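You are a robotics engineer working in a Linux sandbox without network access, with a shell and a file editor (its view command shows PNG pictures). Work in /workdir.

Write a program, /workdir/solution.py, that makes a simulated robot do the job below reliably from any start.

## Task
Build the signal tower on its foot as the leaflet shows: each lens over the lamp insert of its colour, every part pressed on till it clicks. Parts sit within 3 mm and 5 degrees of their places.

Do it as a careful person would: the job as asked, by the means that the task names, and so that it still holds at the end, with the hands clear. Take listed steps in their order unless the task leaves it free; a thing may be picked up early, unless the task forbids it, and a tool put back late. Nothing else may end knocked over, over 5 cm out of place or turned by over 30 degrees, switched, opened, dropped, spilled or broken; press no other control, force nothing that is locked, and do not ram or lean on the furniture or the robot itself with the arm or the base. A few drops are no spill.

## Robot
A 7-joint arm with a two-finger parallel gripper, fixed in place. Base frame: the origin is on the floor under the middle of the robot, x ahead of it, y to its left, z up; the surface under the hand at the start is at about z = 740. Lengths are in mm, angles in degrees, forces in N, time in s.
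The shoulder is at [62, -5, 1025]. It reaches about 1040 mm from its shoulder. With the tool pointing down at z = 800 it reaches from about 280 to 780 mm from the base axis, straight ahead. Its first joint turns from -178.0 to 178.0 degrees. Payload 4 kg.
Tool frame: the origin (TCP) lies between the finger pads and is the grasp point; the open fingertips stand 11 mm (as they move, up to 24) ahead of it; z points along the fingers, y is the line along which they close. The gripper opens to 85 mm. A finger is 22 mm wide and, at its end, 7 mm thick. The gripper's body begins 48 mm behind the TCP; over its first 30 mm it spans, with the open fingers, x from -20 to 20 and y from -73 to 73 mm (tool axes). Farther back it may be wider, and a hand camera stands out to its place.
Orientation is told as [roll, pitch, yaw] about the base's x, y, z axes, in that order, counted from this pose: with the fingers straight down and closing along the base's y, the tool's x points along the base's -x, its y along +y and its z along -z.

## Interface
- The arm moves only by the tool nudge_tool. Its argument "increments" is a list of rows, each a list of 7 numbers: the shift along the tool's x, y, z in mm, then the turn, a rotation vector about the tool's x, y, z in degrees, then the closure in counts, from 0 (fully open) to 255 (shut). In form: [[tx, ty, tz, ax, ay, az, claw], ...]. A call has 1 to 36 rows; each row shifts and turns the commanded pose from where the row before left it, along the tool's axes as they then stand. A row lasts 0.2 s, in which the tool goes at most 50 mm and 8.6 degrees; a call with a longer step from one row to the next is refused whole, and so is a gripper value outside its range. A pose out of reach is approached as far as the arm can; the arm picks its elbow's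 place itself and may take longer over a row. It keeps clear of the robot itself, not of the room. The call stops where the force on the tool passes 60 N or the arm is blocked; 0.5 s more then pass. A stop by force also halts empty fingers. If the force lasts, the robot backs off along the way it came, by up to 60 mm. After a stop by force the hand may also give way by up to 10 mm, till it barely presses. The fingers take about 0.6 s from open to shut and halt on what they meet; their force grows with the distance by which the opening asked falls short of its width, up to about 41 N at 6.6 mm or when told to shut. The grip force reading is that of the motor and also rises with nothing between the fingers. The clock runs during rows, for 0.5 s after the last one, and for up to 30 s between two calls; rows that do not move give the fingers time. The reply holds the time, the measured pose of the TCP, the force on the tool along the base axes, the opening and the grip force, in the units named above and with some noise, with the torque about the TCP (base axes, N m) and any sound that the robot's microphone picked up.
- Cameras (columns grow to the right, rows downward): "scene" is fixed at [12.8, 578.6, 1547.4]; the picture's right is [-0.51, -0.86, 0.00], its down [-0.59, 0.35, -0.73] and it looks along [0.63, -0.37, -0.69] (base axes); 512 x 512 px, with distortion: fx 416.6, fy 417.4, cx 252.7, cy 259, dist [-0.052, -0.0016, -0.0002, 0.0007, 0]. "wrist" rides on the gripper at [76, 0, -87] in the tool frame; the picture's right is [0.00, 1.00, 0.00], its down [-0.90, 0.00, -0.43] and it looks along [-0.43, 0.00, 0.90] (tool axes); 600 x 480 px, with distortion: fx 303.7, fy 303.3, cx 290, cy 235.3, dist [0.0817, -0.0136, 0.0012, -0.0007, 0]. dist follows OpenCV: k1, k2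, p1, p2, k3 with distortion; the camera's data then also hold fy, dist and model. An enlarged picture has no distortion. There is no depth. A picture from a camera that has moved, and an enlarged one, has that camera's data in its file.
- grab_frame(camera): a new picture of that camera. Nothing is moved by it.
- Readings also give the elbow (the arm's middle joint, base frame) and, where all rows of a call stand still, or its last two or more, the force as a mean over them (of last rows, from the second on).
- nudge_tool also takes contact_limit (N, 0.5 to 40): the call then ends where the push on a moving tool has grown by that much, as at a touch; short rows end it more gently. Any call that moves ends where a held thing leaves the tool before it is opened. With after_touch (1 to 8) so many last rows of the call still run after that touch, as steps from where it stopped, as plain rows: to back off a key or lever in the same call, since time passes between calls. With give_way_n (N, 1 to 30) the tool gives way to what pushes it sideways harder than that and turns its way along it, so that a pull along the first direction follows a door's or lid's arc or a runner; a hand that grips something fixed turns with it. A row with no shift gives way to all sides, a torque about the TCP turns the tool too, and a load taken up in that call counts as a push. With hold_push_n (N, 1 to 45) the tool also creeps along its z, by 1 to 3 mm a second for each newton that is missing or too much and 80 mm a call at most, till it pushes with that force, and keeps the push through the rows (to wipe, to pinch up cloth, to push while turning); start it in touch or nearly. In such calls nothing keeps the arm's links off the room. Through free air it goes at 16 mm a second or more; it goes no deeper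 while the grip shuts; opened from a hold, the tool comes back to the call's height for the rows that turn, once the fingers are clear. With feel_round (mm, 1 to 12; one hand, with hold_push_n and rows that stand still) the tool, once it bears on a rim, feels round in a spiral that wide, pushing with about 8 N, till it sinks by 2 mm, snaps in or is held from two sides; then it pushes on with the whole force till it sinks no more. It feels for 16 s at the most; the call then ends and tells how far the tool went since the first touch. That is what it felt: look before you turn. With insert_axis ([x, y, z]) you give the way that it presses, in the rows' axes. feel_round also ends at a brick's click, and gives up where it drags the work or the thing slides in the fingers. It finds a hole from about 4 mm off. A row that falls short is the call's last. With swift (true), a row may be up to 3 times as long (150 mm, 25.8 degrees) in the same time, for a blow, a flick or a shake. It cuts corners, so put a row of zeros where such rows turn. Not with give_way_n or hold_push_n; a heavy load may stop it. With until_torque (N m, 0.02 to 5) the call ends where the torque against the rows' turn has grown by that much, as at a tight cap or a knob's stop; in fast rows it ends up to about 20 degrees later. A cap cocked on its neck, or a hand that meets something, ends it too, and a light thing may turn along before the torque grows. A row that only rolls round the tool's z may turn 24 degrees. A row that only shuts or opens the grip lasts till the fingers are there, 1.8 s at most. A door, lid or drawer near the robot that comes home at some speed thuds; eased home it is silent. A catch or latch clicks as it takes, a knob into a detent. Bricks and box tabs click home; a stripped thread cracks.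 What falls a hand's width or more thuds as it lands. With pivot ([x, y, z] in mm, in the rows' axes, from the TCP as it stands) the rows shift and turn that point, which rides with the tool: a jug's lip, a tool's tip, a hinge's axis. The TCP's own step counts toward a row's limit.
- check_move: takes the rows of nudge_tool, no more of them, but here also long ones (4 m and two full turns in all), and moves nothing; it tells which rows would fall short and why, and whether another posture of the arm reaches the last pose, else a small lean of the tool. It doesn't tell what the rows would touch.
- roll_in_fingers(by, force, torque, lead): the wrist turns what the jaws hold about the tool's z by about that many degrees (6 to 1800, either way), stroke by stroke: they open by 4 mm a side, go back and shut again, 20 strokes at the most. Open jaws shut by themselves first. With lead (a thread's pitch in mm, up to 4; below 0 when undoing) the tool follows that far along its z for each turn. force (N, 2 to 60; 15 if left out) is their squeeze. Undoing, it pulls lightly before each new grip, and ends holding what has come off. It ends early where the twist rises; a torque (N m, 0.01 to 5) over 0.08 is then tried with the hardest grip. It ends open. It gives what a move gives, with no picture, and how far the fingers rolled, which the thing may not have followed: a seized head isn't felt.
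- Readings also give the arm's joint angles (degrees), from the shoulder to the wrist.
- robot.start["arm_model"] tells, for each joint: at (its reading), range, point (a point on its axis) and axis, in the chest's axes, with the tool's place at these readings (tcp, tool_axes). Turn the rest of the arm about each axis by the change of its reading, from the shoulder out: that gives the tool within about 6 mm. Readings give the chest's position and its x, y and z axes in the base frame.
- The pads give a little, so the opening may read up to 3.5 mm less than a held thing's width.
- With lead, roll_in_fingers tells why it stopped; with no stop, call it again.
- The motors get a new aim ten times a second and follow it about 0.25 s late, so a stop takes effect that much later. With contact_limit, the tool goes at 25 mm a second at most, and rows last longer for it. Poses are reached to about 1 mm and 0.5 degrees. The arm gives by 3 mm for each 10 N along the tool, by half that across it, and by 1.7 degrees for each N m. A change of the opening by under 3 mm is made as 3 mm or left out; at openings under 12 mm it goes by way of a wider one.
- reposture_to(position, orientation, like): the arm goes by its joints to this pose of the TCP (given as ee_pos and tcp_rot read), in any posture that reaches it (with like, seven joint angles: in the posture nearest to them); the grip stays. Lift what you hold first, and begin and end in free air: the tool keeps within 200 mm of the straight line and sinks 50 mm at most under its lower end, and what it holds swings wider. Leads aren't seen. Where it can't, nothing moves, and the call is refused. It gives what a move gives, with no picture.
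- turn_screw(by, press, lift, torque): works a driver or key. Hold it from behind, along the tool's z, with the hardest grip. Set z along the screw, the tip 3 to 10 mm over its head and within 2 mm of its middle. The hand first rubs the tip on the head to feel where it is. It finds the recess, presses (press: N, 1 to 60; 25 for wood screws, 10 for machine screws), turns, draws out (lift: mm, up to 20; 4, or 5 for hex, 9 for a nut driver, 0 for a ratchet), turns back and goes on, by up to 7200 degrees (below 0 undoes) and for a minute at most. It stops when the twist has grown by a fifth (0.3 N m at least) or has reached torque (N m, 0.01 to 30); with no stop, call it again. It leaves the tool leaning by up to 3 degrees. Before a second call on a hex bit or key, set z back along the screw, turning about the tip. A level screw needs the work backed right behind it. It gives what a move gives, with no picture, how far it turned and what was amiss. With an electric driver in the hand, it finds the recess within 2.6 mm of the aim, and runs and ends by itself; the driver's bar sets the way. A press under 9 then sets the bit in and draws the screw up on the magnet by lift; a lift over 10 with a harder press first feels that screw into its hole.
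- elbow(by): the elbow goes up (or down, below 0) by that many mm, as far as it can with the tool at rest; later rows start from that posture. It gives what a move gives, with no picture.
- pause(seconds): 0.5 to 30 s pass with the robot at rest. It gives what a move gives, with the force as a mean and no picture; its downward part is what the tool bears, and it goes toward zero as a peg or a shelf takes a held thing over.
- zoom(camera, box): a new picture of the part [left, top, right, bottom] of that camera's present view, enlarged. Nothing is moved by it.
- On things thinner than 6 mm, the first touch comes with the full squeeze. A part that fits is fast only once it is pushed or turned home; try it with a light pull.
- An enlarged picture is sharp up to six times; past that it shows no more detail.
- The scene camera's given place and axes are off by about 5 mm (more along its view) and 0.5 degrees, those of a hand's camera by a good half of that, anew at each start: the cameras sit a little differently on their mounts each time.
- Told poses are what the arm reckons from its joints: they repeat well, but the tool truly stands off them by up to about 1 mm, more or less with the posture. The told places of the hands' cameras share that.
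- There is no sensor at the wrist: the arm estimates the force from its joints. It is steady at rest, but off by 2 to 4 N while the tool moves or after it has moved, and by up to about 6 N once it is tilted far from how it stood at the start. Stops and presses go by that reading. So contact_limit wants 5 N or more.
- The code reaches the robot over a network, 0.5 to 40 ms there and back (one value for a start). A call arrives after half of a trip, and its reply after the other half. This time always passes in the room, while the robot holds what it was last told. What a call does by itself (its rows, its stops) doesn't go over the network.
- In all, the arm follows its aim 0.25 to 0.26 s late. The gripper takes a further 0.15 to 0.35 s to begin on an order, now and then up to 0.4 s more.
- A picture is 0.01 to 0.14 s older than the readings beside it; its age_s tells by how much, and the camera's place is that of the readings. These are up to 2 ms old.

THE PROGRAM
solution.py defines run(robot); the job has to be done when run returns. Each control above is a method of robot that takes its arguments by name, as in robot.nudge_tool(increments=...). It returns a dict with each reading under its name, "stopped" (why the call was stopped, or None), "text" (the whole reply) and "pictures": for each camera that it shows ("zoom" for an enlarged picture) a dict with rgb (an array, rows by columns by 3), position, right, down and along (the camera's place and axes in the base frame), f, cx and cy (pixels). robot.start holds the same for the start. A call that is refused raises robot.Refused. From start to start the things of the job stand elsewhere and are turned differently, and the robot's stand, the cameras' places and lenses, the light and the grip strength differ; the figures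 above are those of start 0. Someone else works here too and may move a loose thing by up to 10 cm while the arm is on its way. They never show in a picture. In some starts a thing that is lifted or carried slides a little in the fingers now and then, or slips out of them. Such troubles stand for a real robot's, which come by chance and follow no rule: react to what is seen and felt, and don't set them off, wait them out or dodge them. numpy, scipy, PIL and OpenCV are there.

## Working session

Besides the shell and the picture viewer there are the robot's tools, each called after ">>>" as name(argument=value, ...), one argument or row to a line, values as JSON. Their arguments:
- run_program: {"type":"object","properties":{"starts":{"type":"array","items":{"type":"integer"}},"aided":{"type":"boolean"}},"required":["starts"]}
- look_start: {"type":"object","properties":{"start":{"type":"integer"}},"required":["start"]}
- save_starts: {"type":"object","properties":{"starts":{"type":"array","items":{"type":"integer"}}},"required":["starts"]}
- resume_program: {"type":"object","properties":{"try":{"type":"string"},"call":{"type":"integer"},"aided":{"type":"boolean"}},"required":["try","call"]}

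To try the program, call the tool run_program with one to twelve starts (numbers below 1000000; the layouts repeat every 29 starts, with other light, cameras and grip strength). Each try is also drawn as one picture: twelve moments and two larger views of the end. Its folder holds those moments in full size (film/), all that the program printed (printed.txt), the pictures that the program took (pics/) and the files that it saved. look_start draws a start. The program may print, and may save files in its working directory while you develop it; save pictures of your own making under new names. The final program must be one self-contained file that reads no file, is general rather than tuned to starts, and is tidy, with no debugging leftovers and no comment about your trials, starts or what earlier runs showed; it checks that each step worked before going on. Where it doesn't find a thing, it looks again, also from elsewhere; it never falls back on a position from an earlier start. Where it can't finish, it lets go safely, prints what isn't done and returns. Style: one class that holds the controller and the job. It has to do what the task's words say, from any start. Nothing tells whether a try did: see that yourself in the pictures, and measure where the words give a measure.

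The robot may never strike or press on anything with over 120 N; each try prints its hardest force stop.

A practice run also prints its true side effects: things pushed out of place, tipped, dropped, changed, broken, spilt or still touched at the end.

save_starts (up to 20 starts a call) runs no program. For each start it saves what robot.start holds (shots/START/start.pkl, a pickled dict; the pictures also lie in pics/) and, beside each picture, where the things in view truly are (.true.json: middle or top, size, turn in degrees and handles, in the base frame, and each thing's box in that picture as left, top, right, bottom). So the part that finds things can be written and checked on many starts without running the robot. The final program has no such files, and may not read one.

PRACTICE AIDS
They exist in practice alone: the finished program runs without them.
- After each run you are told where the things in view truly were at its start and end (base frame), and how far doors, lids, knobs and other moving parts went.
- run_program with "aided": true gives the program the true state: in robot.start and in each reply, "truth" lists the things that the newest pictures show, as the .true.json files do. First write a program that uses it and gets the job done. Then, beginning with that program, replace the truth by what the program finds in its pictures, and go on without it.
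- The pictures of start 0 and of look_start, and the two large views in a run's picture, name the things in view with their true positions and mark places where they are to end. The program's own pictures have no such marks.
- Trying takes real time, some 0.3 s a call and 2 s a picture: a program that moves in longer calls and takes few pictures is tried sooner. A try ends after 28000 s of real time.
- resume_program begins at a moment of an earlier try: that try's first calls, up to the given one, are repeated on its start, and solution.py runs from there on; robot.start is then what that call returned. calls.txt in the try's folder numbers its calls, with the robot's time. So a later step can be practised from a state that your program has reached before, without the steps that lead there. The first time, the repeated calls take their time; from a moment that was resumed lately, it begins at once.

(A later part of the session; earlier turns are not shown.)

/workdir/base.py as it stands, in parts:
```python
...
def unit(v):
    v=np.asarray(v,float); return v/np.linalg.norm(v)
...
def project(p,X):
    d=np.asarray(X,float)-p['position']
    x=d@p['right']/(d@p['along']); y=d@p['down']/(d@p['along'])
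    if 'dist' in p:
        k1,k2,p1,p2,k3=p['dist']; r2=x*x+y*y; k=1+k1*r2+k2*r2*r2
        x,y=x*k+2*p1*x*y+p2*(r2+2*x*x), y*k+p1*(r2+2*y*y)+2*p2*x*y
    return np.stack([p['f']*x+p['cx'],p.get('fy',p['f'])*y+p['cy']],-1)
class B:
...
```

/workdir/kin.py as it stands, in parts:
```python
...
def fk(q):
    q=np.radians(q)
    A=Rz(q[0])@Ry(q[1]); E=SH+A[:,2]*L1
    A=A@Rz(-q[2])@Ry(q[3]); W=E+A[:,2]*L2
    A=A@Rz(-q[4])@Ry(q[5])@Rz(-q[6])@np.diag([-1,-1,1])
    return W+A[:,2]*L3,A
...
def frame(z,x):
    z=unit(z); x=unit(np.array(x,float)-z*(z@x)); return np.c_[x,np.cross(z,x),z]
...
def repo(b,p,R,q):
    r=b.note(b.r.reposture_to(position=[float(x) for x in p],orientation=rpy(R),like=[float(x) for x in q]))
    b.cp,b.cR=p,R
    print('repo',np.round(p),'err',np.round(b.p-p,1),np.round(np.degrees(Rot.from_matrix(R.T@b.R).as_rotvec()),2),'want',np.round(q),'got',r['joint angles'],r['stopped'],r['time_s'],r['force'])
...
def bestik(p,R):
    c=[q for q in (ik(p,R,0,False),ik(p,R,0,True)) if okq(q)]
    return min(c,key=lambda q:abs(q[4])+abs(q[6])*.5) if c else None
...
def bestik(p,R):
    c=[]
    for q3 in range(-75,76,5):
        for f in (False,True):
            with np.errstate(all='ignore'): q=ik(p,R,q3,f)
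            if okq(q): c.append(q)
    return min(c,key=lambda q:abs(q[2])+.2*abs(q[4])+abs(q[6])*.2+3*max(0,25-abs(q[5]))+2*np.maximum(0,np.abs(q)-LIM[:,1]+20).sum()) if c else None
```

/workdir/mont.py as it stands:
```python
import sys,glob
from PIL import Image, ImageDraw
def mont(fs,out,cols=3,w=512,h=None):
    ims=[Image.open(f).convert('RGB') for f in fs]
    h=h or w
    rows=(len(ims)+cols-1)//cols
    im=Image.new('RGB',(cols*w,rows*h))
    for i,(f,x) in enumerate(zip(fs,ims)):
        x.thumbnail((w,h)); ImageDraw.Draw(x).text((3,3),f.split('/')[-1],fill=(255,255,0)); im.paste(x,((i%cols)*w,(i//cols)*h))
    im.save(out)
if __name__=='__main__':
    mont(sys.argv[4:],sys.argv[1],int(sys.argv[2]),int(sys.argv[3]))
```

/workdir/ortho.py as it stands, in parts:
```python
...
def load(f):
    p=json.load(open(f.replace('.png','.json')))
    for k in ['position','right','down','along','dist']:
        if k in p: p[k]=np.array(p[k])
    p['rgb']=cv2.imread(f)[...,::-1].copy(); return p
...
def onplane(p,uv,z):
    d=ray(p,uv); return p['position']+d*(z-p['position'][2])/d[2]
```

```bash
cd /workdir; cat > tmp/fitc.py <<'E'
import pickle,numpy as np
exec(open('base.py').read());exec(open('kin.py').read())
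np.set_printoptions(precision=3,suppress=True,linewidth=200)
L=pickle.load(open('runs/015_start0/log_compliance.pkl','rb'))
def jac(q):
    p,R=fk(q);J=[]
    for i in range(7):
        d=np.zeros(7);d[i]=.01;p2,R2=fk(q+d)
        J.append(np.r_[(p2-p),Rot.from_matrix(R2@R.T).as_rotvec()]/np.radians(.01))
    return np.array(J).T
A=[];y=[];tags=[]
for k in range(5):
    D=[d for d in L if d['tag']==f'c{k}']
    E=np.array([np.array(d['p'])-d['cp'] for d in D]);F=np.array([d['F'] for d in D]);M=np.array([d['M'] for d in D])
    free=E[:,2]<.7
    F0=F[free].mean(0); m=~free
    X=np.c_[E[m],np.ones(m.sum())]
    K=np.linalg.lstsq(X,F[m],rcond=None)[0]
    print(k,'F0',F0,'off',K[3],'res',(X@K-F[m]).std(0));C=np.linalg.inv(K[:3].T);print(C,C[:,2]/C[2,2])
    for d,e,f,mm in zip(np.array(D)[m],E[m],F[m],M[m]):
        J=jac(np.array(d['q']));ff=f-F0
        tip=d['R']@[0,0,24];w=np.r_[ff,np.cross(tip,ff)]
        for a in range(3):
            A.append(np.r_[[J[a,i]*(J[:,i]@w)*1e-6 for i in range(7)],ff[a]]);y.append(e[a]);tags.append(k)
A=np.array(A);y=np.array(y);tags=np.array(tags)
for name,G in [('all',np.eye(8)),('2grp',np.array([[1,1,1,1,0,0,0,0],[0,0,0,0,1,1,1,0]]).T),('3grp',np.array([[1,1,1,1,0,0,0,0],[0,0,0,0,1,1,1,0],[0]*7+[1]]).T)]:
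    c=np.linalg.lstsq(A@G,y,rcond=None)[0];r=A@G@c-y
    print(name,c,[r[tags==k].reshape(-1,3).std(0) for k in range(5)],[r[tags==k].reshape(-1,3).mean(0) for k in range(5)])
    cc=(G@c)
    for k in range(5):
        d=[d for d in L if d['tag']==f'c{k}'][0];J=jac(np.array(d['q']))[:3];C=J@np.diag(cc[:7]*1e-6)@J.T+np.eye(3)*cc[7];print('  ',k,C[2,2].round(3),C[:,2]/C[2,2])
E
python3 tmp/fitc.py
```

```text
0 F0 [-0.878  0.657 -0.795] off [-0.922  0.879 -0.144] res [0.677 0.318 0.341]
[[ 0.65  -0.206  0.196]
 [-0.194  0.98   0.118]
 [ 0.259  0.149  0.861]] [0.228 0.137 1.   ]
1 F0 [-0.29   0.275  0.2  ] off [0.602 0.378 0.896] res [0.61  0.334 0.32 ]
[[ 0.66  -0.169  0.235]
 [-0.17   1.003  0.113]
 [ 0.235  0.137  0.865]] [0.271 0.131 1.   ]
2 F0 [-1.919 -1.063 -0.986] off [-1.181 -1.341  0.335] res [0.538 0.357 0.387]
[[ 0.875 -0.144  0.38 ]
 [-0.145  1.034  0.125]
 [ 0.38   0.209  1.016]] [0.374 0.123 1.   ]
3 F0 [-0.772  0.175 -0.302] off [-0.659  0.629  0.718] res [0.54  0.555 0.249]
[[0.769 0.002 0.133]
 [0.067 0.55  0.002]
 [0.175 0.004 0.444]] [0.299 0.004 1.   ]
4 F0 [-1.14   0.968 -2.357] off [-1.453  1.741 -1.698] res [0.547 0.414 0.541]
[[ 0.638  0.127  0.147]
 [ 0.15   0.85  -0.044]
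 [ 0.166 -0.076  0.581]] [ 0.254 -0.075  1.   ]
all [1.061 1.115 0.713 0.511 0.149 0.375 0.    0.281] [array([0.344, 0.314, 0.34 ]), array([0.364, 0.323, 0.33 ]), array([0.514, 0.367, 0.452]), array([0.418, 0.335, 0.115]), array([0.323, 0.343, 0.274])] [array([-0.03 ,  0.042, -0.236]), array([ 0.121, -0.134, -0.026]), array([0.409, 0.039, 0.14 ]), array([0.28 , 0.165, 0.178]), array([-0.002,  0.129,  0.221])]
   0 0.801 [0.239 0.122 1.   ]
   1 0.802 [0.239 0.123 1.   ]
   2 0.827 [0.273 0.14  1.   ]
   3 0.433 [ 0.324 -0.001  1.   ]
   4 0.576 [ 0.263 -0.093  1.   ]
2grp [1.477 1.133] [array([0.818, 0.453, 0.628]), array([0.67 , 0.491, 0.7  ]), array([0.701, 0.556, 0.726]), array([1.08 , 0.318, 2.166]), array([0.715, 0.896, 0.937])] [array([ 2.031,  1.053, -0.723]), array([ 2.232,  0.82 , -0.493]), array([ 2.551,  1.066, -0.442]), array([ 3.01 ,  0.106, -5.329]), array([ 1.841, -1.639, -2.164])]
   0 0.757 [0.451 0.232 1.   ]
   1 0.759 [0.452 0.232 1.   ]
   2 0.834 [0.534 0.273 1.   ]
   3 0.211 [ 1.141 -0.005  1.   ]
   4 0.451 [ 0.54  -0.315  1.   ]
3grp [ 0.897 -0.04   0.321] [array([0.348, 0.288, 0.407]), array([0.318, 0.293, 0.415]), array([0.424, 0.323, 0.475]), array([0.387, 0.396, 0.081]), array([0.275, 0.335, 0.287])] [array([ 0.214,  0.169, -0.496]), array([ 0.371, -0.004, -0.286]), array([ 0.401,  0.018, -0.045]), array([0.538, 0.199, 0.596]), array([ 0.094,  0.119, -0.021])]
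   0 0.78 [0.266 0.137 1.   ]
   1 0.781 [0.266 0.137 1.   ]
   2 0.815 [0.303 0.155 1.   ]
   3 0.449 [ 0.326 -0.001  1.   ]
   4 0.564 [ 0.276 -0.099  1.   ]
```

```bash
cd /workdir; cat > tmp/lay.py <<'E'
import re,numpy as np,json,glob
LAY={}
t=open('/workdir/tmp/layouts.txt').read().split('--- ')[1:]
for b in t:
    h,l=b.strip().split('\n');n=int(h.split()[0]);d={}
    for m in re.finditer(r'([a-z ]+) \[(-?\d+), (-?\d+), (-?\d+)\] y(-?\d+)',l): d[m[1].strip()]=np.array([float(m[i]) for i in (2,3,4,5)])
    LAY[n]=d
E
python3 - <<'E'
exec(open('tmp/lay.py').read());exec(open('ortho.py').read())
for n in range(29):
    p=load(f'shots/{n}/pics/000_scene.png');a=onplane(p,(p['cx'],p['cy']),740)
    d=LAY[n];f=None
    if 'insert holder' in d:
        h=d['insert holder'];az=np.radians((h[3]+90+180)%360-180); f=h[:2]+np.array([[np.cos(az),-np.sin(az)],[np.sin(az),np.cos(az)]])@[30,240]
    A=np.degrees(np.arctan2(a[1],a[0]))
    azs=[np.degrees(np.arctan2(v[1],v[0]))-A for v in d.values()];rs=[np.hypot(*v[:2]) for v in d.values()]
    print(n,a[:2].round(),None if f is None else f.round(),'az',round(min(azs)),round(max(azs)),'r',round(min(rs)),round(max(rs)))
E
cat > t1.py <<'E'
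Z=np.array([0,0,1.])
def run(robot):
    b=B(robot)
    s=robot.start['pictures']['scene']; d=np.array(s['along']); a=np.array(s['position'])+d*(740-s['position'][2])/d[2]
    A=np.arctan2(a[1],a[0])
    for da in (-30,0,30):
        az=A+np.radians(da); u=np.array([np.cos(az),np.sin(az),0])
        R=frame(u*np.sin(np.radians(33))-Z*np.cos(np.radians(33)),Z); p=u*450+Z*1110
        repo(b,p,R,bestik(p,R))
        r=robot.grab_frame(camera='wrist')
        if da==0:
            pic=r['pictures']['wrist']
            for t in r['truth']['things'] if isinstance(r['truth'],dict) else r['truth']:
                if 'holder' in t['name']: continue
                X=np.array(t['centre'],float);u_,v_=project(pic,X);h=55*pic['f']/((X-pic['position'])@pic['along'])
                if h<u_<600-h and h<v_<480-h and ('insert' in t['name'] or 'cap' in t['name'] or 'buzz' in t['name'] or 'orange' in t['name']):
                    print(t['name'],t['centre']);robot.zoom(camera='wrist',box=[float(u_-h),float(v_-h),float(u_+h),float(v_+h)])
E
cat base.py kin.py t1.py > solution.py
```

```text
0 [746. 148.] [640. 300.] az -18 31 r 525 923
1 [740. 223.] [590. 350.] az -27 34 r 490 926
2 [519.   7.] [590. -50.] az -37 24 r 487 732
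3 [578.  -3.] None az -31 32 r 459 805
4 [630.  56.] [590. 150.] az -28 34 r 363 828
5 [ 545. -372.] [ 629. -205.] az -16 34 r 456 803
6 [674.  94.] None az -36 24 r 497 890
7 [599. 186.] None az -38 22 r 397 841
8 [610. 218.] [640. 300.] az -32 27 r 443 842
9 [ 681. -149.] None az -40 13 r 492 916
10 [632. 157.] [590. 250.] az -26 32 r 368 827
11 [ 545. -167.] None az -42 23 r 496 853
12 [747.  70.] None az -32 22 r 503 936
13 [ 582. -246.] [ 646. -206.] az -31 31 r 414 875
14 [ 625. -332.] None az -20 23 r 484 967
15 [762. -15.] [640. 200.] az -12 35 r 374 884
16 [725. 313.] None az -26 17 r 497 860
17 [585. 298.] [640. 100.] az -40 4 r 479 810
18 [ 553. -275.] [ 594. -241.] az -31 29 r 423 897
19 [786. 134.] None az -40 11 r 444 864
20 [657. 237.] None az -40 15 r 431 858
21 [ 624. -226.] [ 665. -170.] az -29 26 r 462 867
22 [575. 286.] [640. 100.] az -39 10 r 456 807
23 [742. 197.] None az -22 28 r 564 958
24 [ 554. -100.] [590. -50.] az -20 22 r 426 797
25 [ 585. -349.] None az -22 29 r 441 850
26 [ 628. -397.] [ 629. -205.] az -25 39 r 470 821
27 [ 195. -647.] [ 300. -590.] az -18 27 r 470 905
28 [ 300. -584.] [ 250. -590.] az -26 16 r 435 891
```

>>> run_program(
  starts=[0,5,6,9,13,14,17,18,20,22,23,27],
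  aided=true,
)

```text
start 0: the program crashed; ended at 0 s after 2 calls; force stops 0; side effects: none; picture: runs/016_start0/film.png
truly, at the start (base frame, mm): blue lamp insert middle [573.0, 230.0, 750.0], turned -118.0 degrees; blue tower lens middle [495.0, 408.0, 765.0], turned 66.0 degrees; green lamp insert middle [730.0, -92.0, 750.0], turned -19.0 degrees; green tower lens middle [506.0, 239.0, 765.0], turned -67.0 degrees; orange lamp insert middle [686.0, 261.0, 758.0], turned -108.0 degrees; orange tower lens middle [679.0, 625.0, 765.0], turned -111.0 degrees; red lamp insert middle [517.0, 89.0, 750.0], turned 118.0 degrees; red tower lens middle [652.0, 510.0, 765.0], turned -79.0 degrees; black tower buzzer middle [699.0, 171.0, 758.0], turned 99.0 degrees; grey tower cap middle [792.0, 59.0, 749.0], turned -37.0 degrees; insert holder middle [610.0, 60.0, 748.0], turned -90.0 degrees
truly, at the end (base frame, mm): blue lamp insert middle [573.0, 230.0, 750.0], turned -118.0 degrees; blue tower lens middle [495.0, 408.0, 765.0], turned 66.0 degrees; green lamp insert middle [730.0, -92.0, 750.0], turned -19.0 degrees; green tower lens middle [506.0, 239.0, 765.0], turned -67.0 degrees; orange lamp insert middle [686.0, 261.0, 758.0], turned -108.0 degrees; orange tower lens middle [679.0, 625.0, 765.0], turned -111.0 degrees; red lamp insert middle [517.0, 89.0, 750.0], turned 118.0 degrees; red tower lens middle [652.0, 510.0, 765.0], turned -79.0 degrees; black tower buzzer middle [699.0, 171.0, 758.0], turned 99.0 degrees; grey tower cap middle [792.0, 59.0, 749.0], turned -37.0 degrees; insert holder middle [610.0, 60.0, 748.0], turned -90.0 degrees
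Traceback (most recent call last):
  File "solution.py", line 120, in run
    repo(b,p,R,bestik(p,R))
    ~~~~^^^^^^^^^^^^^^^^^^^
  File "solution.py", line 90, in repo
    r=b.note(b.r.reposture_to(position=[float(x) for x in p],orientation=rpy(R),like=[float(x) for x in q]))
             ~~~~~~~~~~~~~~~~^^^^^^^^^^^^^^^^^^^^^^^^^^^^^^^^^^^^^^^^^^^^^^^^^^^^^^^^^^^^^^^^^^^^^^^^^^^^^^
Refused: it found no way there; nothing moved

start 5: the program crashed; ended at 0 s after 2 calls; force stops 0; side effects: none; picture: runs/016_start5/film.png
truly, at the start (base frame, mm): blue lamp insert middle [680.0, -188.0, 758.0], turned 81.0 degrees; blue tower lens middle [599.0, -49.0, 765.0], turned 51.0 degrees; green lamp insert middle [528.0, -169.0, 750.0], turned -133.0 degrees; green tower lens middle [761.0, 1.0, 765.0], turned 26.0 degrees; orange lamp insert middle [470.0, -572.0, 750.0], turned -127.0 degrees; orange tower lens middle [751.0, -284.0, 765.0], turned -55.0 degrees; red lamp insert middle [391.0, -234.0, 750.0], turned -94.0 degrees; red tower lens middle [767.0, -167.0, 765.0], turned 99.0 degrees; black tower buzzer middle [610.0, -351.0, 758.0], turned 60.0 degrees; grey tower cap middle [497.0, -441.0, 749.0], turned -18.0 degrees; insert holder middle [438.0, -353.0, 748.0], turned -135.0 degrees
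truly, at the end (base frame, mm): blue lamp insert middle [680.0, -188.0, 758.0], turned 81.0 degrees; blue tower lens middle [599.0, -49.0, 765.0], turned 51.0 degrees; green lamp insert middle [528.0, -169.0, 750.0], turned -133.0 degrees; green tower lens middle [761.0, 1.0, 765.0], turned 26.0 degrees; orange lamp insert middle [470.0, -572.0, 750.0], turned -127.0 degrees; orange tower lens middle [751.0, -284.0, 765.0], turned -55.0 degrees; red lamp insert middle [391.0, -234.0, 750.0], turned -94.0 degrees; red tower lens middle [767.0, -167.0, 765.0], turned 99.0 degrees; black tower buzzer middle [610.0, -351.0, 758.0], turned 60.0 degrees; grey tower cap middle [497.0, -441.0, 749.0], turned -18.0 degrees; insert holder middle [438.0, -353.0, 748.0], turned -135.0 degrees
Traceback (most recent call last):
  File "solution.py", line 120, in run
    repo(b,p,R,bestik(p,R))
    ~~~~^^^^^^^^^^^^^^^^^^^
  File "solution.py", line 90, in repo
    r=b.note(b.r.reposture_to(position=[float(x) for x in p],orientation=rpy(R),like=[float(x) for x in q]))
             ~~~~~~~~~~~~~~~~^^^^^^^^^^^^^^^^^^^^^^^^^^^^^^^^^^^^^^^^^^^^^^^^^^^^^^^^^^^^^^^^^^^^^^^^^^^^^^
Refused: it found no way there; nothing moved

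start 6: the program crashed; ended at 0 s after 2 calls; force stops 0; side effects: none; picture: runs/016_start6/film.png
truly, at the start (base frame, mm): blue lamp insert middle [741.0, -120.0, 750.0], turned -106.0 degrees; blue tower lens middle [574.0, 360.0, 765.0], turned 82.0 degrees; green lamp insert middle [460.0, -242.0, 750.0], turned 74.0 degrees; green tower lens middle [698.0, -11.0, 765.0], turned 169.0 degrees; orange lamp insert middle [631.0, -310.0, 750.0], turned 99.0 degrees; orange tower lens middle [451.0, 220.0, 765.0], turned 152.0 degrees; red lamp insert middle [497.0, 5.0, 750.0], turned -150.0 degrees; red tower lens middle [567.0, 195.0, 765.0], turned -29.0 degrees; black tower buzzer middle [692.0, 203.0, 758.0], turned 110.0 degrees; grey tower cap middle [862.0, -222.0, 749.0], turned 73.0 degrees
truly, at the end (base frame, mm): blue lamp insert middle [741.0, -120.0, 750.0], turned -106.0 degrees; blue tower lens middle [574.0, 360.0, 765.0], turned 82.0 degrees; green lamp insert middle [460.0, -242.0, 750.0], turned 74.0 degrees; green tower lens middle [698.0, -11.0, 765.0], turned 169.0 degrees; orange lamp insert middle [631.0, -310.0, 750.0], turned 99.0 degrees; orange tower lens middle [451.0, 220.0, 765.0], turned 152.0 degrees; red lamp insert middle [497.0, 5.0, 750.0], turned -150.0 degrees; red tower lens middle [567.0, 195.0, 765.0], turned -29.0 degrees; black tower buzzer middle [692.0, 203.0, 758.0], turned 110.0 degrees; grey tower cap middle [862.0, -222.0, 749.0], turned 73.0 degrees
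Traceback (most recent call last):
  File "solution.py", line 120, in run
    repo(b,p,R,bestik(p,R))
    ~~~~^^^^^^^^^^^^^^^^^^^
  File "solution.py", line 90, in repo
    r=b.note(b.r.reposture_to(position=[float(x) for x in p],orientation=rpy(R),like=[float(x) for x in q]))
             ~~~~~~~~~~~~~~~~^^^^^^^^^^^^^^^^^^^^^^^^^^^^^^^^^^^^^^^^^^^^^^^^^^^^^^^^^^^^^^^^^^^^^^^^^^^^^^
Refused: it found no way there; nothing moved

start 9: the program ran to its end; ended at 12 s after 12 calls; force stops 0; side effects: none; picture: runs/016_start9/film.png
truly, at the start (base frame, mm): blue lamp insert middle [437.0, -557.0, 750.0], turned -31.0 degrees; blue tower lens middle [608.0, -80.0, 765.0], turned -170.0 degrees; green lamp insert middle [505.0, -139.0, 750.0], turned 52.0 degrees; green tower lens middle [728.0, 5.0, 765.0], turned 141.0 degrees; orange lamp insert middle [409.0, -274.0, 750.0], turned 35.0 degrees; orange tower lens middle [916.0, -4.0, 765.0], turned 11.0 degrees; red lamp insert middle [627.0, -435.0, 750.0], turned -64.0 degrees; red tower lens middle [791.0, -190.0, 765.0], turned 70.0 degrees; black tower buzzer middle [609.0, -322.0, 758.0], turned 3.0 degrees; grey tower cap middle [556.0, -528.0, 749.0], turned -52.0 degrees
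truly, at the end (base frame, mm): blue lamp insert middle [437.0, -557.0, 750.0], turned -31.0 degrees; blue tower lens middle [608.0, -80.0, 765.0], turned -170.0 degrees; green lamp insert middle [505.0, -139.0, 750.0], turned 52.0 degrees; green tower lens middle [728.0, 5.0, 765.0], turned 141.0 degrees; orange lamp insert middle [409.0, -274.0, 750.0], turned 35.0 degrees; orange tower lens middle [916.0, -4.0, 765.0], turned 11.0 degrees; red lamp insert middle [627.0, -435.0, 750.0], turned -64.0 degrees; red tower lens middle [791.0, -190.0, 765.0], turned 70.0 degrees; black tower buzzer middle [609.0, -322.0, 758.0], turned 3.0 degrees; grey tower cap middle [556.0, -528.0, 749.0], turned -52.0 degrees
repo [ 333. -303. 1110.] err [-0.  -0.1 -0.5] [-0.04 -0.1   0.22] want [-52.  -9.   0. 112.  -7.  45.  13.] got [-54.2, -8.9, -1.6, 112.0, -8.2, 44.7, 14.1] None 7.3 [-2.5, 1.0, -0.6]
repo [ 440.  -96. 1110.] err [-0.   0.3  0. ] [-0.14  0.2   0.22] want [-16. -11.   0. 114.  -3.  45.   5.] got [-15.2, -11.6, 0.4, 114.1, -2.3, 44.3, 4.3] None 9.7 [-3.0, -0.4, 0.7]
green lamp insert [505.0, -139.0, 750.0]
orange lamp insert [409.0, -274.0, 750.0]
red lamp insert [627.0, -435.0, 750.0]
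black tower buzzer [609.0, -322.0, 758.0]
grey tower cap [556.0, -528.0, 749.0]
repo [ 429.  137. 1110.] err [ 0.5  0.3 -0.2] [-0.08  0.   -0.03] want [ 22. -11.   0. 114.   4.  45.  -6.] got [20.6, -11.1, -1.2, 113.6, 3.1, 44.6, -5.7] None 12.2 [-2.4, 0.1, -1.3]

start 13: the program ran to its end; ended at 13 s after 14 calls; force stops 0; side effects: none; picture: runs/016_start13/film.png
truly, at the start (base frame, mm): blue lamp insert middle [443.0, -234.0, 750.0], turned 45.0 degrees; blue tower lens middle [866.0, -122.0, 765.0], turned 53.0 degrees; green lamp insert middle [344.0, -231.0, 750.0], turned -98.0 degrees; green tower lens middle [724.0, -299.0, 765.0], turned 102.0 degrees; orange lamp insert middle [468.0, -283.0, 750.0], turned -164.0 degrees; orange tower lens middle [730.0, -32.0, 765.0], turned 78.0 degrees; red lamp insert middle [573.0, -104.0, 750.0], turned 50.0 degrees; red tower lens middle [572.0, 80.0, 765.0], turned -35.0 degrees; black tower buzzer middle [402.0, -553.0, 758.0], turned -31.0 degrees; grey tower cap middle [578.0, -353.0, 749.0], turned -39.0 degrees; insert holder middle [458.0, -358.0, 748.0], turned -134.0 degrees
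truly, at the end (base frame, mm): blue lamp insert middle [443.0, -234.0, 750.0], turned 45.0 degrees; blue tower lens middle [866.0, -122.0, 765.0], turned 53.0 degrees; green lamp insert middle [344.0, -231.0, 750.0], turned -98.0 degrees; green tower lens middle [724.0, -299.0, 765.0], turned 102.0 degrees; orange lamp insert middle [468.0, -283.0, 750.0], turned -164.0 degrees; orange tower lens middle [730.0, -32.0, 765.0], turned 78.0 degrees; red lamp insert middle [573.0, -104.0, 750.0], turned 50.0 degrees; red tower lens middle [572.0, 80.0, 765.0], turned -35.0 degrees; black tower buzzer middle [402.0, -553.0, 758.0], turned -31.0 degrees; grey tower cap middle [578.0, -353.0, 749.0], turned -39.0 degrees
repo [ 271. -359. 1110.] err [0.6 0.5 0.3] [ 0.26 -0.1  -0.1 ] want [-64.  -8.   0. 111.  -9.  44.  15.] got [-63.0, -7.6, 1.1, 110.9, -8.8, 44.7, 15.9] None 8.2 [0.2, -0.4, 1.0]
repo [ 414. -175. 1110.] err [-0.6  0.3 -0.2] [ 0.01 -0.2  -0.01] want [-29. -11.   0. 113.  -5.  45.   8.] got [-28.6, -10.9, 0.5, 113.4, -4.7, 44.9, 8.6] None 10.5 [0.2, -1.5, 0.5]
blue lamp insert [443.0, -234.0, 750.0]
green lamp insert [344.0, -231.0, 750.0]
orange lamp insert [468.0, -283.0, 750.0]
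orange tower lens [730.0, -32.0, 765.0]
red lamp insert [573.0, -104.0, 750.0]
black tower buzzer [402.0, -553.0, 758.0]
grey tower cap [578.0, -353.0, 749.0]
repo [ 447.   55. 1110.] err [-0.1  0.2  0.2] [-0.05 -0.2   0.07] want [  9. -12.   0. 114.   1.  45.  -3.] got [8.0, -11.5, -0.5, 113.8, 1.0, 45.0, -2.1] None 13.1 [-0.6, -2.6, -0.5]

start 14: the program ran to its end; ended at 12 s after 14 calls; force stops 0; side effects: none; picture: runs/016_start14/film.png
truly, at the start (base frame, mm): blue lamp insert middle [502.0, -265.0, 750.0], turned -123.0 degrees; blue tower lens middle [944.0, -211.0, 765.0], turned 67.0 degrees; green lamp insert middle [588.0, -356.0, 750.0], turned -101.0 degrees; green tower lens middle [662.0, -113.0, 765.0], turned -110.0 degrees; orange lamp insert middle [440.0, -201.0, 750.0], turned -22.0 degrees; orange tower lens middle [784.0, -246.0, 765.0], turned 71.0 degrees; red lamp insert middle [481.0, -164.0, 750.0], turned 148.0 degrees; red tower lens middle [941.0, -74.0, 765.0], turned -167.0 degrees; black tower buzzer middle [342.0, -385.0, 758.0], turned -104.0 degrees; grey tower cap middle [664.0, -480.0, 749.0], turned 129.0 degrees
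truly, at the end (base frame, mm): blue lamp insert middle [502.0, -265.0, 750.0], turned -123.0 degrees; blue tower lens middle [944.0, -211.0, 765.0], turned 67.0 degrees; green lamp insert middle [588.0, -356.0, 750.0], turned -101.0 degrees; green tower lens middle [662.0, -113.0, 765.0], turned -110.0 degrees; orange lamp insert middle [440.0, -201.0, 750.0], turned -22.0 degrees; orange tower lens middle [784.0, -246.0, 765.0], turned 71.0 degrees; red lamp insert middle [481.0, -164.0, 750.0], turned 148.0 degrees; red tower lens middle [941.0, -74.0, 765.0], turned -167.0 degrees; black tower buzzer middle [342.0, -385.0, 758.0], turned -104.0 degrees; grey tower cap middle [664.0, -480.0, 749.0], turned 129.0 degrees
repo [ 239. -381. 1110.] err [0.1 0.1 0.1] [-0.03  0.    0.05] want [-69.  -7.   0. 110.  -9.  44.  16.] got [-70.0, -7.0, -0.2, 110.4, -9.3, 44.5, 16.6] None 6.9 [1.0, -1.8, 2.0]
repo [ 398. -211. 1110.] err [-0.1  0.3 -0.1] [-0.14 -0.2   0.22] want [-35. -10.   0. 113.  -5.  45.  10.] got [-34.1, -10.4, 0.7, 113.0, -4.8, 44.9, 9.1] None 9.2 [0.3, -1.9, 1.3]
blue lamp insert [502.0, -265.0, 750.0]
green lamp insert [588.0, -356.0, 750.0]
orange lamp insert [440.0, -201.0, 750.0]
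orange tower lens [784.0, -246.0, 765.0]
red lamp insert [481.0, -164.0, 750.0]
black tower buzzer [342.0, -385.0, 758.0]
grey tower cap [664.0, -480.0, 749.0]
repo [ 450.   16. 1110.] err [-0.4  0.3  0.1] [-0.18  0.1  -0.03] want [  3. -12.   0. 114.   0.  45.  -1.] got [2.3, -11.8, -0.3, 114.2, 0.6, 44.6, -0.9] None 11.8 [0.4, -1.3, 2.7]

start 17: the program ran to its end; ended at 13 s after 12 calls; force stops 0; side effects: none; picture: runs/016_start17/film.png
truly, at the start (base frame, mm): blue lamp insert middle [476.0, -49.0, 750.0], turned -146.0 degrees; blue tower lens middle [604.0, 242.0, 765.0], turned 83.0 degrees; green lamp insert middle [630.0, 51.0, 758.0], turned 168.0 degrees; green tower lens middle [693.0, 419.0, 765.0], turned -125.0 degrees; orange lamp insert middle [697.0, -122.0, 750.0], turned 7.0 degrees; orange tower lens middle [685.0, 217.0, 765.0], turned 172.0 degrees; red lamp insert middle [707.0, 70.0, 750.0], turned -4.0 degrees; red tower lens middle [477.0, 46.0, 765.0], turned 63.0 degrees; black tower buzzer middle [765.0, 102.0, 758.0], turned -94.0 degrees; grey tower cap middle [801.0, -95.0, 749.0], turned 44.0 degrees; insert holder middle [610.0, -140.0, 748.0], turned -90.0 degrees
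truly, at the end (base frame, mm): blue lamp insert middle [476.0, -49.0, 750.0], turned -146.0 degrees; blue tower lens middle [604.0, 242.0, 765.0], turned 83.0 degrees; green lamp insert middle [630.0, 51.0, 758.0], turned 168.0 degrees; green tower lens middle [693.0, 419.0, 765.0], turned -125.0 degrees; orange lamp insert middle [697.0, -122.0, 750.0], turned 7.0 degrees; orange tower lens middle [685.0, 217.0, 765.0], turned 172.0 degrees; red lamp insert middle [707.0, 70.0, 750.0], turned -4.0 degrees; red tower lens middle [477.0, 46.0, 765.0], turned 63.0 degrees; black tower buzzer middle [765.0, 102.0, 758.0], turned -94.0 degrees; grey tower cap middle [801.0, -95.0, 749.0], turned 44.0 degrees
repo [ 449.  -24. 1110.] err [ 0.4  0.2 -0.3] [-0.15  0.   -0.08] want [ -4. -12.   0. 114.  -1.  45.   1.] got [-1.9, -11.7, 1.6, 114.2, 0.2, 44.6, 0.6] None 7.8 [-2.0, -1.5, -0.6]
repo [ 401.  204. 1110.] err [-0.3  0.4 -0.5] [-0.19  0.1  -0.17] want [ 34. -11.   0. 113.   5.  45.  -9.] got [33.3, -10.6, -0.5, 113.4, 5.5, 44.4, -9.5] None 10.2 [0.1, -1.2, -0.8]
blue lamp insert [476.0, -49.0, 750.0]
green lamp insert [630.0, 51.0, 758.0]
orange tower lens [685.0, 217.0, 765.0]
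red lamp insert [707.0, 70.0, 750.0]
black tower buzzer [765.0, 102.0, 758.0]
repo [ 245.  377. 1110.] err [-0.3  0.2  0.3] [-0.3 -0.1 -0. ] want [ 68.  -7.   0. 111.   9.  44. -16.] got [65.3, -6.9, -2.9, 110.2, 8.7, 44.7, -15.8] None 12.6 [-1.0, -2.7, -0.5]

start 18: the program ran to its end; ended at 13 s after 14 calls; force stops 0; side effects: none; picture: runs/016_start18/film.png
truly, at the start (base frame, mm): blue lamp insert middle [273.0, -323.0, 750.0], turned 143.0 degrees; blue tower lens middle [726.0, -299.0, 765.0], turned 87.0 degrees; green lamp insert middle [254.0, -403.0, 750.0], turned 46.0 degrees; green tower lens middle [727.0, 37.0, 765.0], turned -29.0 degrees; orange lamp insert middle [392.0, -179.0, 750.0], turned -159.0 degrees; orange tower lens middle [894.0, -38.0, 765.0], turned -152.0 degrees; red lamp insert middle [588.0, -381.0, 750.0], turned 53.0 degrees; red tower lens middle [871.0, -216.0, 765.0], turned 53.0 degrees; black tower buzzer middle [487.0, -158.0, 758.0], turned -122.0 degrees; grey tower cap middle [662.0, -411.0, 749.0], turned 121.0 degrees; insert holder middle [403.0, -389.0, 748.0], turned -135.0 degrees
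truly, at the end (base frame, mm): blue tower lens middle [726.0, -299.0, 765.0], turned 87.0 degrees; green tower lens middle [727.0, 37.0, 765.0], turned -29.0 degrees; orange lamp insert middle [392.0, -179.0, 750.0], turned -159.0 degrees; orange tower lens middle [894.0, -38.0, 765.0], turned -152.0 degrees; red lamp insert middle [588.0, -381.0, 750.0], turned 53.0 degrees; red tower lens middle [871.0, -216.0, 765.0], turned 53.0 degrees; black tower buzzer middle [487.0, -158.0, 758.0], turned -122.0 degrees; grey tower cap middle [662.0, -411.0, 749.0], turned 121.0 degrees
repo [ 249. -375. 1110.] err [-0.1  0.  -0.5] [0.09 0.   0.16] want [-68.  -7.   0. 111.  -9.  44.  16.] got [-63.3, -7.3, 4.3, 110.8, -8.1, 44.4, 15.3] None 8.3 [0.3, 1.8, -0.9]
repo [ 403. -200. 1110.] err [-0.5  0.7  0. ] [-0.2  0.  -0. ] want [-33. -11.   0. 113.  -5.  45.   9.] got [-32.3, -10.7, 0.6, 113.4, -4.6, 44.6, 8.8] None 10.6 [0.4, 0.1, 0.6]
blue lamp insert [273.0, -323.0, 750.0]
green lamp insert [254.0, -403.0, 750.0]
orange lamp insert [392.0, -179.0, 750.0]
orange tower lens [894.0, -38.0, 765.0]
red lamp insert [588.0, -381.0, 750.0]
black tower buzzer [487.0, -158.0, 758.0]
grey tower cap [662.0, -411.0, 749.0]
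repo [ 449.   28. 1110.] err [-0.4  0.7 -0.1] [0.05 0.   0.08] want [  5. -12.   0. 114.   1.  45.  -1.] got [3.7, -11.7, -0.4, 114.1, 0.2, 44.7, -0.7] None 13.3 [1.0, 2.1, 1.6]

start 20: the program ran to its end; ended at 13 s after 14 calls; force stops 0; side effects: none; picture: runs/016_start20/film.png
truly, at the start (base frame, mm): blue lamp insert middle [699.0, -80.0, 750.0], turned 57.0 degrees; blue tower lens middle [741.0, 433.0, 765.0], turned -71.0 degrees; green lamp insert middle [603.0, -105.0, 750.0], turned -43.0 degrees; green tower lens middle [490.0, 224.0, 765.0], turned -161.0 degrees; orange lamp insert middle [457.0, -171.0, 750.0], turned -23.0 degrees; orange tower lens middle [701.0, 252.0, 765.0], turned 107.0 degrees; red lamp insert middle [724.0, 175.0, 750.0], turned 41.0 degrees; red tower lens middle [353.0, 247.0, 765.0], turned 33.0 degrees; black tower buzzer middle [740.0, 78.0, 758.0], turned -91.0 degrees; grey tower cap middle [475.0, 37.0, 749.0], turned -105.0 degrees
truly, at the end (base frame, mm): blue lamp insert middle [699.0, -80.0, 750.0], turned 57.0 degrees; blue tower lens middle [741.0, 433.0, 765.0], turned -71.0 degrees; green lamp insert middle [603.0, -105.0, 750.0], turned -43.0 degrees; green tower lens middle [490.0, 224.0, 765.0], turned -161.0 degrees; orange lamp insert middle [457.0, -171.0, 750.0], turned -23.0 degrees; orange tower lens middle [701.0, 252.0, 765.0], turned 107.0 degrees; red lamp insert middle [724.0, 175.0, 750.0], turned 41.0 degrees; red tower lens middle [353.0, 247.0, 765.0], turned 33.0 degrees; black tower buzzer middle [740.0, 78.0, 758.0], turned -91.0 degrees; grey tower cap middle [475.0, 37.0, 749.0], turned -105.0 degrees
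repo [ 443.  -79. 1110.] err [-0.2  0.4  0.2] [-0.22  0.2   0.03] want [-13. -12.   0. 114.  -2.  45.   4.] got [-14.0, -11.7, -0.8, 114.1, -2.3, 44.4, 4.0] None 7.7 [1.2, -0.1, 0.9]
repo [ 423.  153. 1110.] err [ 0.3 -0.6 -0.3] [ 0.03  0.2  -0.05] want [ 25. -11.   0. 114.   4.  45.  -7.] got [25.8, -11.2, 1.0, 113.8, 4.1, 44.4, -6.9] None 10.2 [0.5, -0.6, 1.5]
blue lamp insert [699.0, -80.0, 750.0]
green lamp insert [603.0, -105.0, 750.0]
orange lamp insert [457.0, -171.0, 750.0]
orange tower lens [701.0, 252.0, 765.0]
red lamp insert [724.0, 175.0, 750.0]
black tower buzzer [740.0, 78.0, 758.0]
grey tower cap [475.0, 37.0, 749.0]
repo [ 290.  344. 1110.] err [-0.2  0.7 -0.4] [ 0.03 -0.2  -0.05] want [ 61.  -8.   0. 111.   8.  45. -15.] got [56.9, -7.8, -2.9, 111.0, 7.1, 44.6, -13.6] None 12.7 [0.4, -0.5, 1.3]

start 22: the program ran to its end; ended at 12 s after 14 calls; force stops 0; side effects: none; picture: runs/016_start22/film.png
truly, at the start (base frame, mm): blue lamp insert middle [645.0, -6.0, 750.0], turned -129.0 degrees; blue tower lens middle [711.0, 281.0, 765.0], turned -67.0 degrees; green lamp insert middle [776.0, 48.0, 750.0], turned -71.0 degrees; green tower lens middle [731.0, 150.0, 765.0], turned 29.0 degrees; orange lamp insert middle [456.0, -21.0, 750.0], turned -88.0 degrees; orange tower lens middle [715.0, 374.0, 765.0], turned 100.0 degrees; red lamp insert middle [501.0, 170.0, 750.0], turned 111.0 degrees; red tower lens middle [445.0, 332.0, 765.0], turned 42.0 degrees; black tower buzzer middle [594.0, 232.0, 758.0], turned -5.0 degrees; grey tower cap middle [517.0, 71.0, 749.0], turned -125.0 degrees; insert holder middle [610.0, -140.0, 748.0], turned -90.0 degrees
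truly, at the end (base frame, mm): blue lamp insert middle [645.0, -6.0, 750.0], turned -129.0 degrees; blue tower lens middle [711.0, 281.0, 765.0], turned -67.0 degrees; green lamp insert middle [776.0, 48.0, 750.0], turned -71.0 degrees; green tower lens middle [731.0, 150.0, 765.0], turned 29.0 degrees; orange lamp insert middle [456.0, -21.0, 750.0], turned -88.0 degrees; orange tower lens middle [715.0, 374.0, 765.0], turned 100.0 degrees; red lamp insert middle [501.0, 170.0, 750.0], turned 111.0 degrees; red tower lens middle [445.0, 332.0, 765.0], turned 42.0 degrees; black tower buzzer middle [594.0, 232.0, 758.0], turned -5.0 degrees; grey tower cap middle [517.0, 71.0, 749.0], turned -125.0 degrees
repo [ 449.  -28. 1110.] err [-0.4  0.  -0.2] [ 0.2  -0.2  -0.01] want [ -4. -12.   0. 114.  -1.  45.   1.] got [-6.0, -11.6, -0.7, 113.9, -1.7, 44.9, 2.6] None 7.5 [-1.9, 2.2, -0.8]
repo [ 403.  201. 1110.] err [-0.1  0.7  0.2] [-0.09  0.1  -0.17] want [ 33. -11.   0. 113.   5.  45.  -9.] got [32.6, -10.6, -0.5, 113.3, 5.2, 44.5, -9.1] None 9.9 [-1.3, -1.3, 0.5]
blue lamp insert [645.0, -6.0, 750.0]
green lamp insert [776.0, 48.0, 750.0]
orange lamp insert [456.0, -21.0, 750.0]
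orange tower lens [715.0, 374.0, 765.0]
red lamp insert [501.0, 170.0, 750.0]
black tower buzzer [594.0, 232.0, 758.0]
grey tower cap [517.0, 71.0, 749.0]
repo [ 248.  375. 1110.] err [-0.1  0.2 -0.5] [-0.15 -0.    0.08] want [ 68.  -7.   0. 111.   9.  44. -16.] got [63.2, -7.0, -4.0, 110.4, 7.9, 44.4, -15.0] None 12.2 [-0.3, -2.3, 0.7]

start 23: the program ran to its end; ended at 11 s after 14 calls; force stops 0; side effects: none; picture: runs/016_start23/film.png
truly, at the start (base frame, mm): blue lamp insert middle [614.0, 204.0, 750.0], turned 59.0 degrees; blue tower lens middle [719.0, 633.0, 765.0], turned 178.0 degrees; green lamp insert middle [736.0, -95.0, 750.0], turned -74.0 degrees; green tower lens middle [730.0, 423.0, 765.0], turned 110.0 degrees; orange lamp insert middle [534.0, 181.0, 750.0], turned 126.0 degrees; orange tower lens middle [532.0, 487.0, 765.0], turned 87.0 degrees; red lamp insert middle [599.0, 164.0, 750.0], turned 87.0 degrees; red tower lens middle [622.0, 354.0, 765.0], turned -168.0 degrees; black tower buzzer middle [752.0, 6.0, 758.0], turned 64.0 degrees; grey tower cap middle [804.0, 314.0, 749.0], turned -24.0 degrees
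truly, at the end (base frame, mm): blue lamp insert middle [614.0, 204.0, 750.0], turned 59.0 degrees; blue tower lens middle [719.0, 633.0, 765.0], turned 178.0 degrees; green lamp insert middle [736.0, -95.0, 750.0], turned -74.0 degrees; green tower lens middle [730.0, 423.0, 765.0], turned 110.0 degrees; orange lamp insert middle [534.0, 181.0, 750.0], turned 126.0 degrees; orange tower lens middle [532.0, 487.0, 765.0], turned 87.0 degrees; red lamp insert middle [599.0, 164.0, 750.0], turned 87.0 degrees; red tower lens middle [622.0, 354.0, 765.0], turned -168.0 degrees; black tower buzzer middle [752.0, 6.0, 758.0], turned 64.0 degrees; grey tower cap middle [804.0, 314.0, 749.0], turned -24.0 degrees
repo [ 434. -117. 1110.] err [ 0.3 -0.  -0.5] [-0.04  0.1  -0.09] want [-19. -11.   0. 114.  -3.  45.   6.] got [-16.2, -11.5, 2.5, 114.1, -2.1, 44.4, 4.9] None 6.6 [-1.0, 1.5, 0.2]
repo [ 435.  116. 1110.] err [ 0.   0.  -0.2] [-0.19  0.   -0.17] want [ 19. -11.   0. 114.   3.  45.  -5.] got [17.6, -11.4, -0.9, 113.9, 2.8, 44.6, -4.9] None 9.0 [-2.2, -0.3, 0.2]
blue lamp insert [614.0, 204.0, 750.0]
green lamp insert [736.0, -95.0, 750.0]
orange lamp insert [534.0, 181.0, 750.0]
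orange tower lens [532.0, 487.0, 765.0]
red lamp insert [599.0, 164.0, 750.0]
black tower buzzer [752.0, 6.0, 758.0]
grey tower cap [804.0, 314.0, 749.0]
repo [ 319.  318. 1110.] err [-0.3  0.2  0.1] [-0.14  0.   -0.09] want [ 55.  -9.   0. 112.   8.  45. -14.] got [52.4, -8.6, -2.0, 111.6, 7.2, 44.6, -13.3] None 11.3 [-1.1, 0.5, -0.7]

start 27: the program ran to its end; ended at 9 s after 13 calls; force stops 0; side effects: none; picture: runs/016_start27/film.png
truly, at the start (base frame, mm): blue lamp insert middle [243.0, -673.0, 750.0], turned -117.0 degrees; blue tower lens middle [341.0, -794.0, 765.0], turned -88.0 degrees; green lamp insert middle [-9.0, -632.0, 750.0], turned 115.0 degrees; green tower lens middle [472.0, -492.0, 765.0], turned -161.0 degrees; orange lamp insert middle [6.0, -470.0, 750.0], turned -70.0 degrees; orange tower lens middle [501.0, -754.0, 765.0], turned -67.0 degrees; red lamp insert middle [316.0, -686.0, 750.0], turned -36.0 degrees; red tower lens middle [505.0, -636.0, 765.0], turned -99.0 degrees; black tower buzzer middle [92.0, -654.0, 758.0], turned -169.0 degrees; grey tower cap middle [213.0, -491.0, 749.0], turned 3.0 degrees; insert holder middle [60.0, -560.0, 748.0], turned 180.0 degrees
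truly, at the end (base frame, mm): blue lamp insert middle [243.0, -673.0, 750.0], turned -117.0 degrees; blue tower lens middle [341.0, -794.0, 765.0], turned -88.0 degrees; green lamp insert middle [-9.0, -632.0, 750.0], turned 115.0 degrees; green tower lens middle [472.0, -492.0, 765.0], turned -161.0 degrees; orange lamp insert middle [6.0, -470.0, 750.0], turned -70.0 degrees; orange tower lens middle [501.0, -754.0, 765.0], turned -67.0 degrees; red lamp insert middle [316.0, -686.0, 750.0], turned -36.0 degrees; red tower lens middle [505.0, -636.0, 765.0], turned -99.0 degrees; black tower buzzer middle [92.0, -654.0, 758.0], turned -169.0 degrees; grey tower cap middle [213.0, -491.0, 749.0], turned 3.0 degrees
repo [-103. -438. 1110.] err [ 0.3 -0.2  0.1] [-0.14 -0.2   0.22] want [-114.   -1.    0.  105.   -9.   44.   16.] got [-116.8, -0.5, -2.3, 104.4, -8.6, 44.1, 15.5] None 4.5 [-1.1, 1.0, 1.4]
repo [ 130. -431. 1110.] err [0.5 0.1 0.6] [ 0.02 -0.1  -0.03] want [-86.  -5.   0. 109. -10.  44.  17.] got [-87.4, -4.7, -1.5, 108.3, -9.9, 44.6, 17.8] None 6.5 [-1.6, 0.2, 2.4]
blue lamp insert [243.0, -673.0, 750.0]
green lamp insert [-9.0, -632.0, 750.0]
orange lamp insert [6.0, -470.0, 750.0]
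red lamp insert [316.0, -686.0, 750.0]
black tower buzzer [92.0, -654.0, 758.0]
grey tower cap [213.0, -491.0, 749.0]
repo [ 328. -308. 1110.] err [0.7 0.2 0. ] [-0.28  0.   -0.03] want [-53.  -9.   0. 112.  -8.  45.  14.] got [-55.0, -8.9, -1.7, 111.9, -7.7, 44.5, 13.8] None 8.6 [0.4, -1.2, 2.9]
```

```bash
cd /workdir; python3 - <<'E'
import pickle
exec(open('ortho.py').read())
Z=np.array([0,0,1.])
for n in [0, 5, 6, 9, 13, 14, 17, 18, 20, 22, 23, 27]:
    st=pickle.load(open(f'shots/{n}/start.pkl','rb'))
    s=st['pictures']['scene']; d=np.array(s['along']); a=np.array(s['position'])+d*(740-s['position'][2])/d[2]
    az=np.arctan2(a[1],a[0])-np.radians(30); u=np.array([np.cos(az),np.sin(az),0])
    R=frame(u*np.sin(np.radians(33))-Z*np.cos(np.radians(33)),Z); p=u*450+Z*1110
    q=bestik(p,R);q0=np.array(st['joint angles'])
    P=np.array([fk(q0+t*(q-q0))[0] for t in np.linspace(0,1,41)]);L=P[0]+np.linspace(0,1,41)[:,None]*(P[-1]-P[0])
    e=unit(P[-1]-P[0]);D=P-P[0];dd=np.linalg.norm(D-np.clip(D@e,0,np.linalg.norm(P[-1]-P[0]))[:,None]*e,axis=1)
    print(n,q0,q.round(),'dev',np.linalg.norm(P-L,axis=1).max().round(),dd.max().round(),'sink',(min(P[0,2],P[-1,2])-P[:,2].min()).round())
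from mont import mont
import glob
fs=[]
for n in (13,14,17,22): 
    f=sorted(glob.glob(f'runs/016_start{n}/pics/*wrist.png'));fs+=f[-3:]
mont(fs,'tmp/m1.png',3,600,480)
E
ls runs/016_start13/pics
```

```text
0 [  19.7   27.6   46.3   86.   -20.3   75.1 -151.4] [-24. -11.   0. 114.  -4.  45.   7.] dev 19.0 18.0 sink 0.0
5 [128.7 -47.1  84.   90.2  46.9  94.2 137. ] [-76.  -6.   0. 110.  -9.  44.  17.] dev 122.0 121.0 sink 0.0
6 [-10.9  26.  -46.3  79.4  18.7  82.4 145.1] [-28. -11.   0. 114.  -4.  45.   8.] dev 34.0 32.0 sink 0.0
9 [-41.9  27.3 -77.7  86.2  26.6  87.8 144.4] [-52.  -9.   0. 112.  -7.  45.  13.] dev 70.0 60.0 sink 32.0
13 [ -32.2   26.1   16.2   69.8   -6.8   85.1 -132.2] [-64.  -8.   0. 111.  -9.  44.  15.] dev 17.0 16.0 sink 0.0
14 [-40.2  35.8 -89.1  82.   36.   95.9 135.6] [-69.  -7.   0. 110.  -9.  44.  16.] dev 105.0 92.0 sink 54.0
17 [123.8 -41.   79.8  84.6  41.  100.7 141.9] [ -4. -12.   0. 114.  -1.  45.   1.] dev 104.0 94.0 sink 0.0
18 [ -18.    27.1   28.8   74.9  -12.8   81.2 -133.9] [-68.  -7.   0. 111.  -9.  44.  16.] dev 26.0 24.0 sink 0.0
20 [ 23.6  13.9 -14.7  79.9   3.5  86.7 141.9] [-13. -12.   0. 114.  -2.  45.   4.] dev 37.0 37.0 sink 2.0
22 [-19.6  24.  -60.4  90.4  21.2  78.1 137. ] [ -4. -12.   0. 114.  -1.  45.   1.] dev 30.0 20.0 sink 3.0
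23 [ 53.   20.2  -4.   89.7   1.4  70.2 122.8] [-19. -11.   0. 114.  -3.  45.   6.] dev 89.0 88.0 sink 0.0
27 [-121.1   13.3    0.2   89.1    0.    77.6  -58.7] [-114.   -1.    0.  105.   -9.   44.   16.] dev 11.0 11.0 sink 0.0
000_scene.json
000_scene.png
000_wrist.json
000_wrist.png
001_scene.json
001_scene.png
004_wrist.json
004_wrist.png
006_wrist.json
006_wrist.png
007_zoom.json
007_zoom.png
008_zoom.json
008_zoom.png
009_zoom.json
009_zoom.png
010_zoom.json
010_zoom.png
011_zoom.json
011_zoom.png
012_zoom.json
012_zoom.png
013_zoom.json
013_zoom.png
015_wrist.json
015_wrist.png
```

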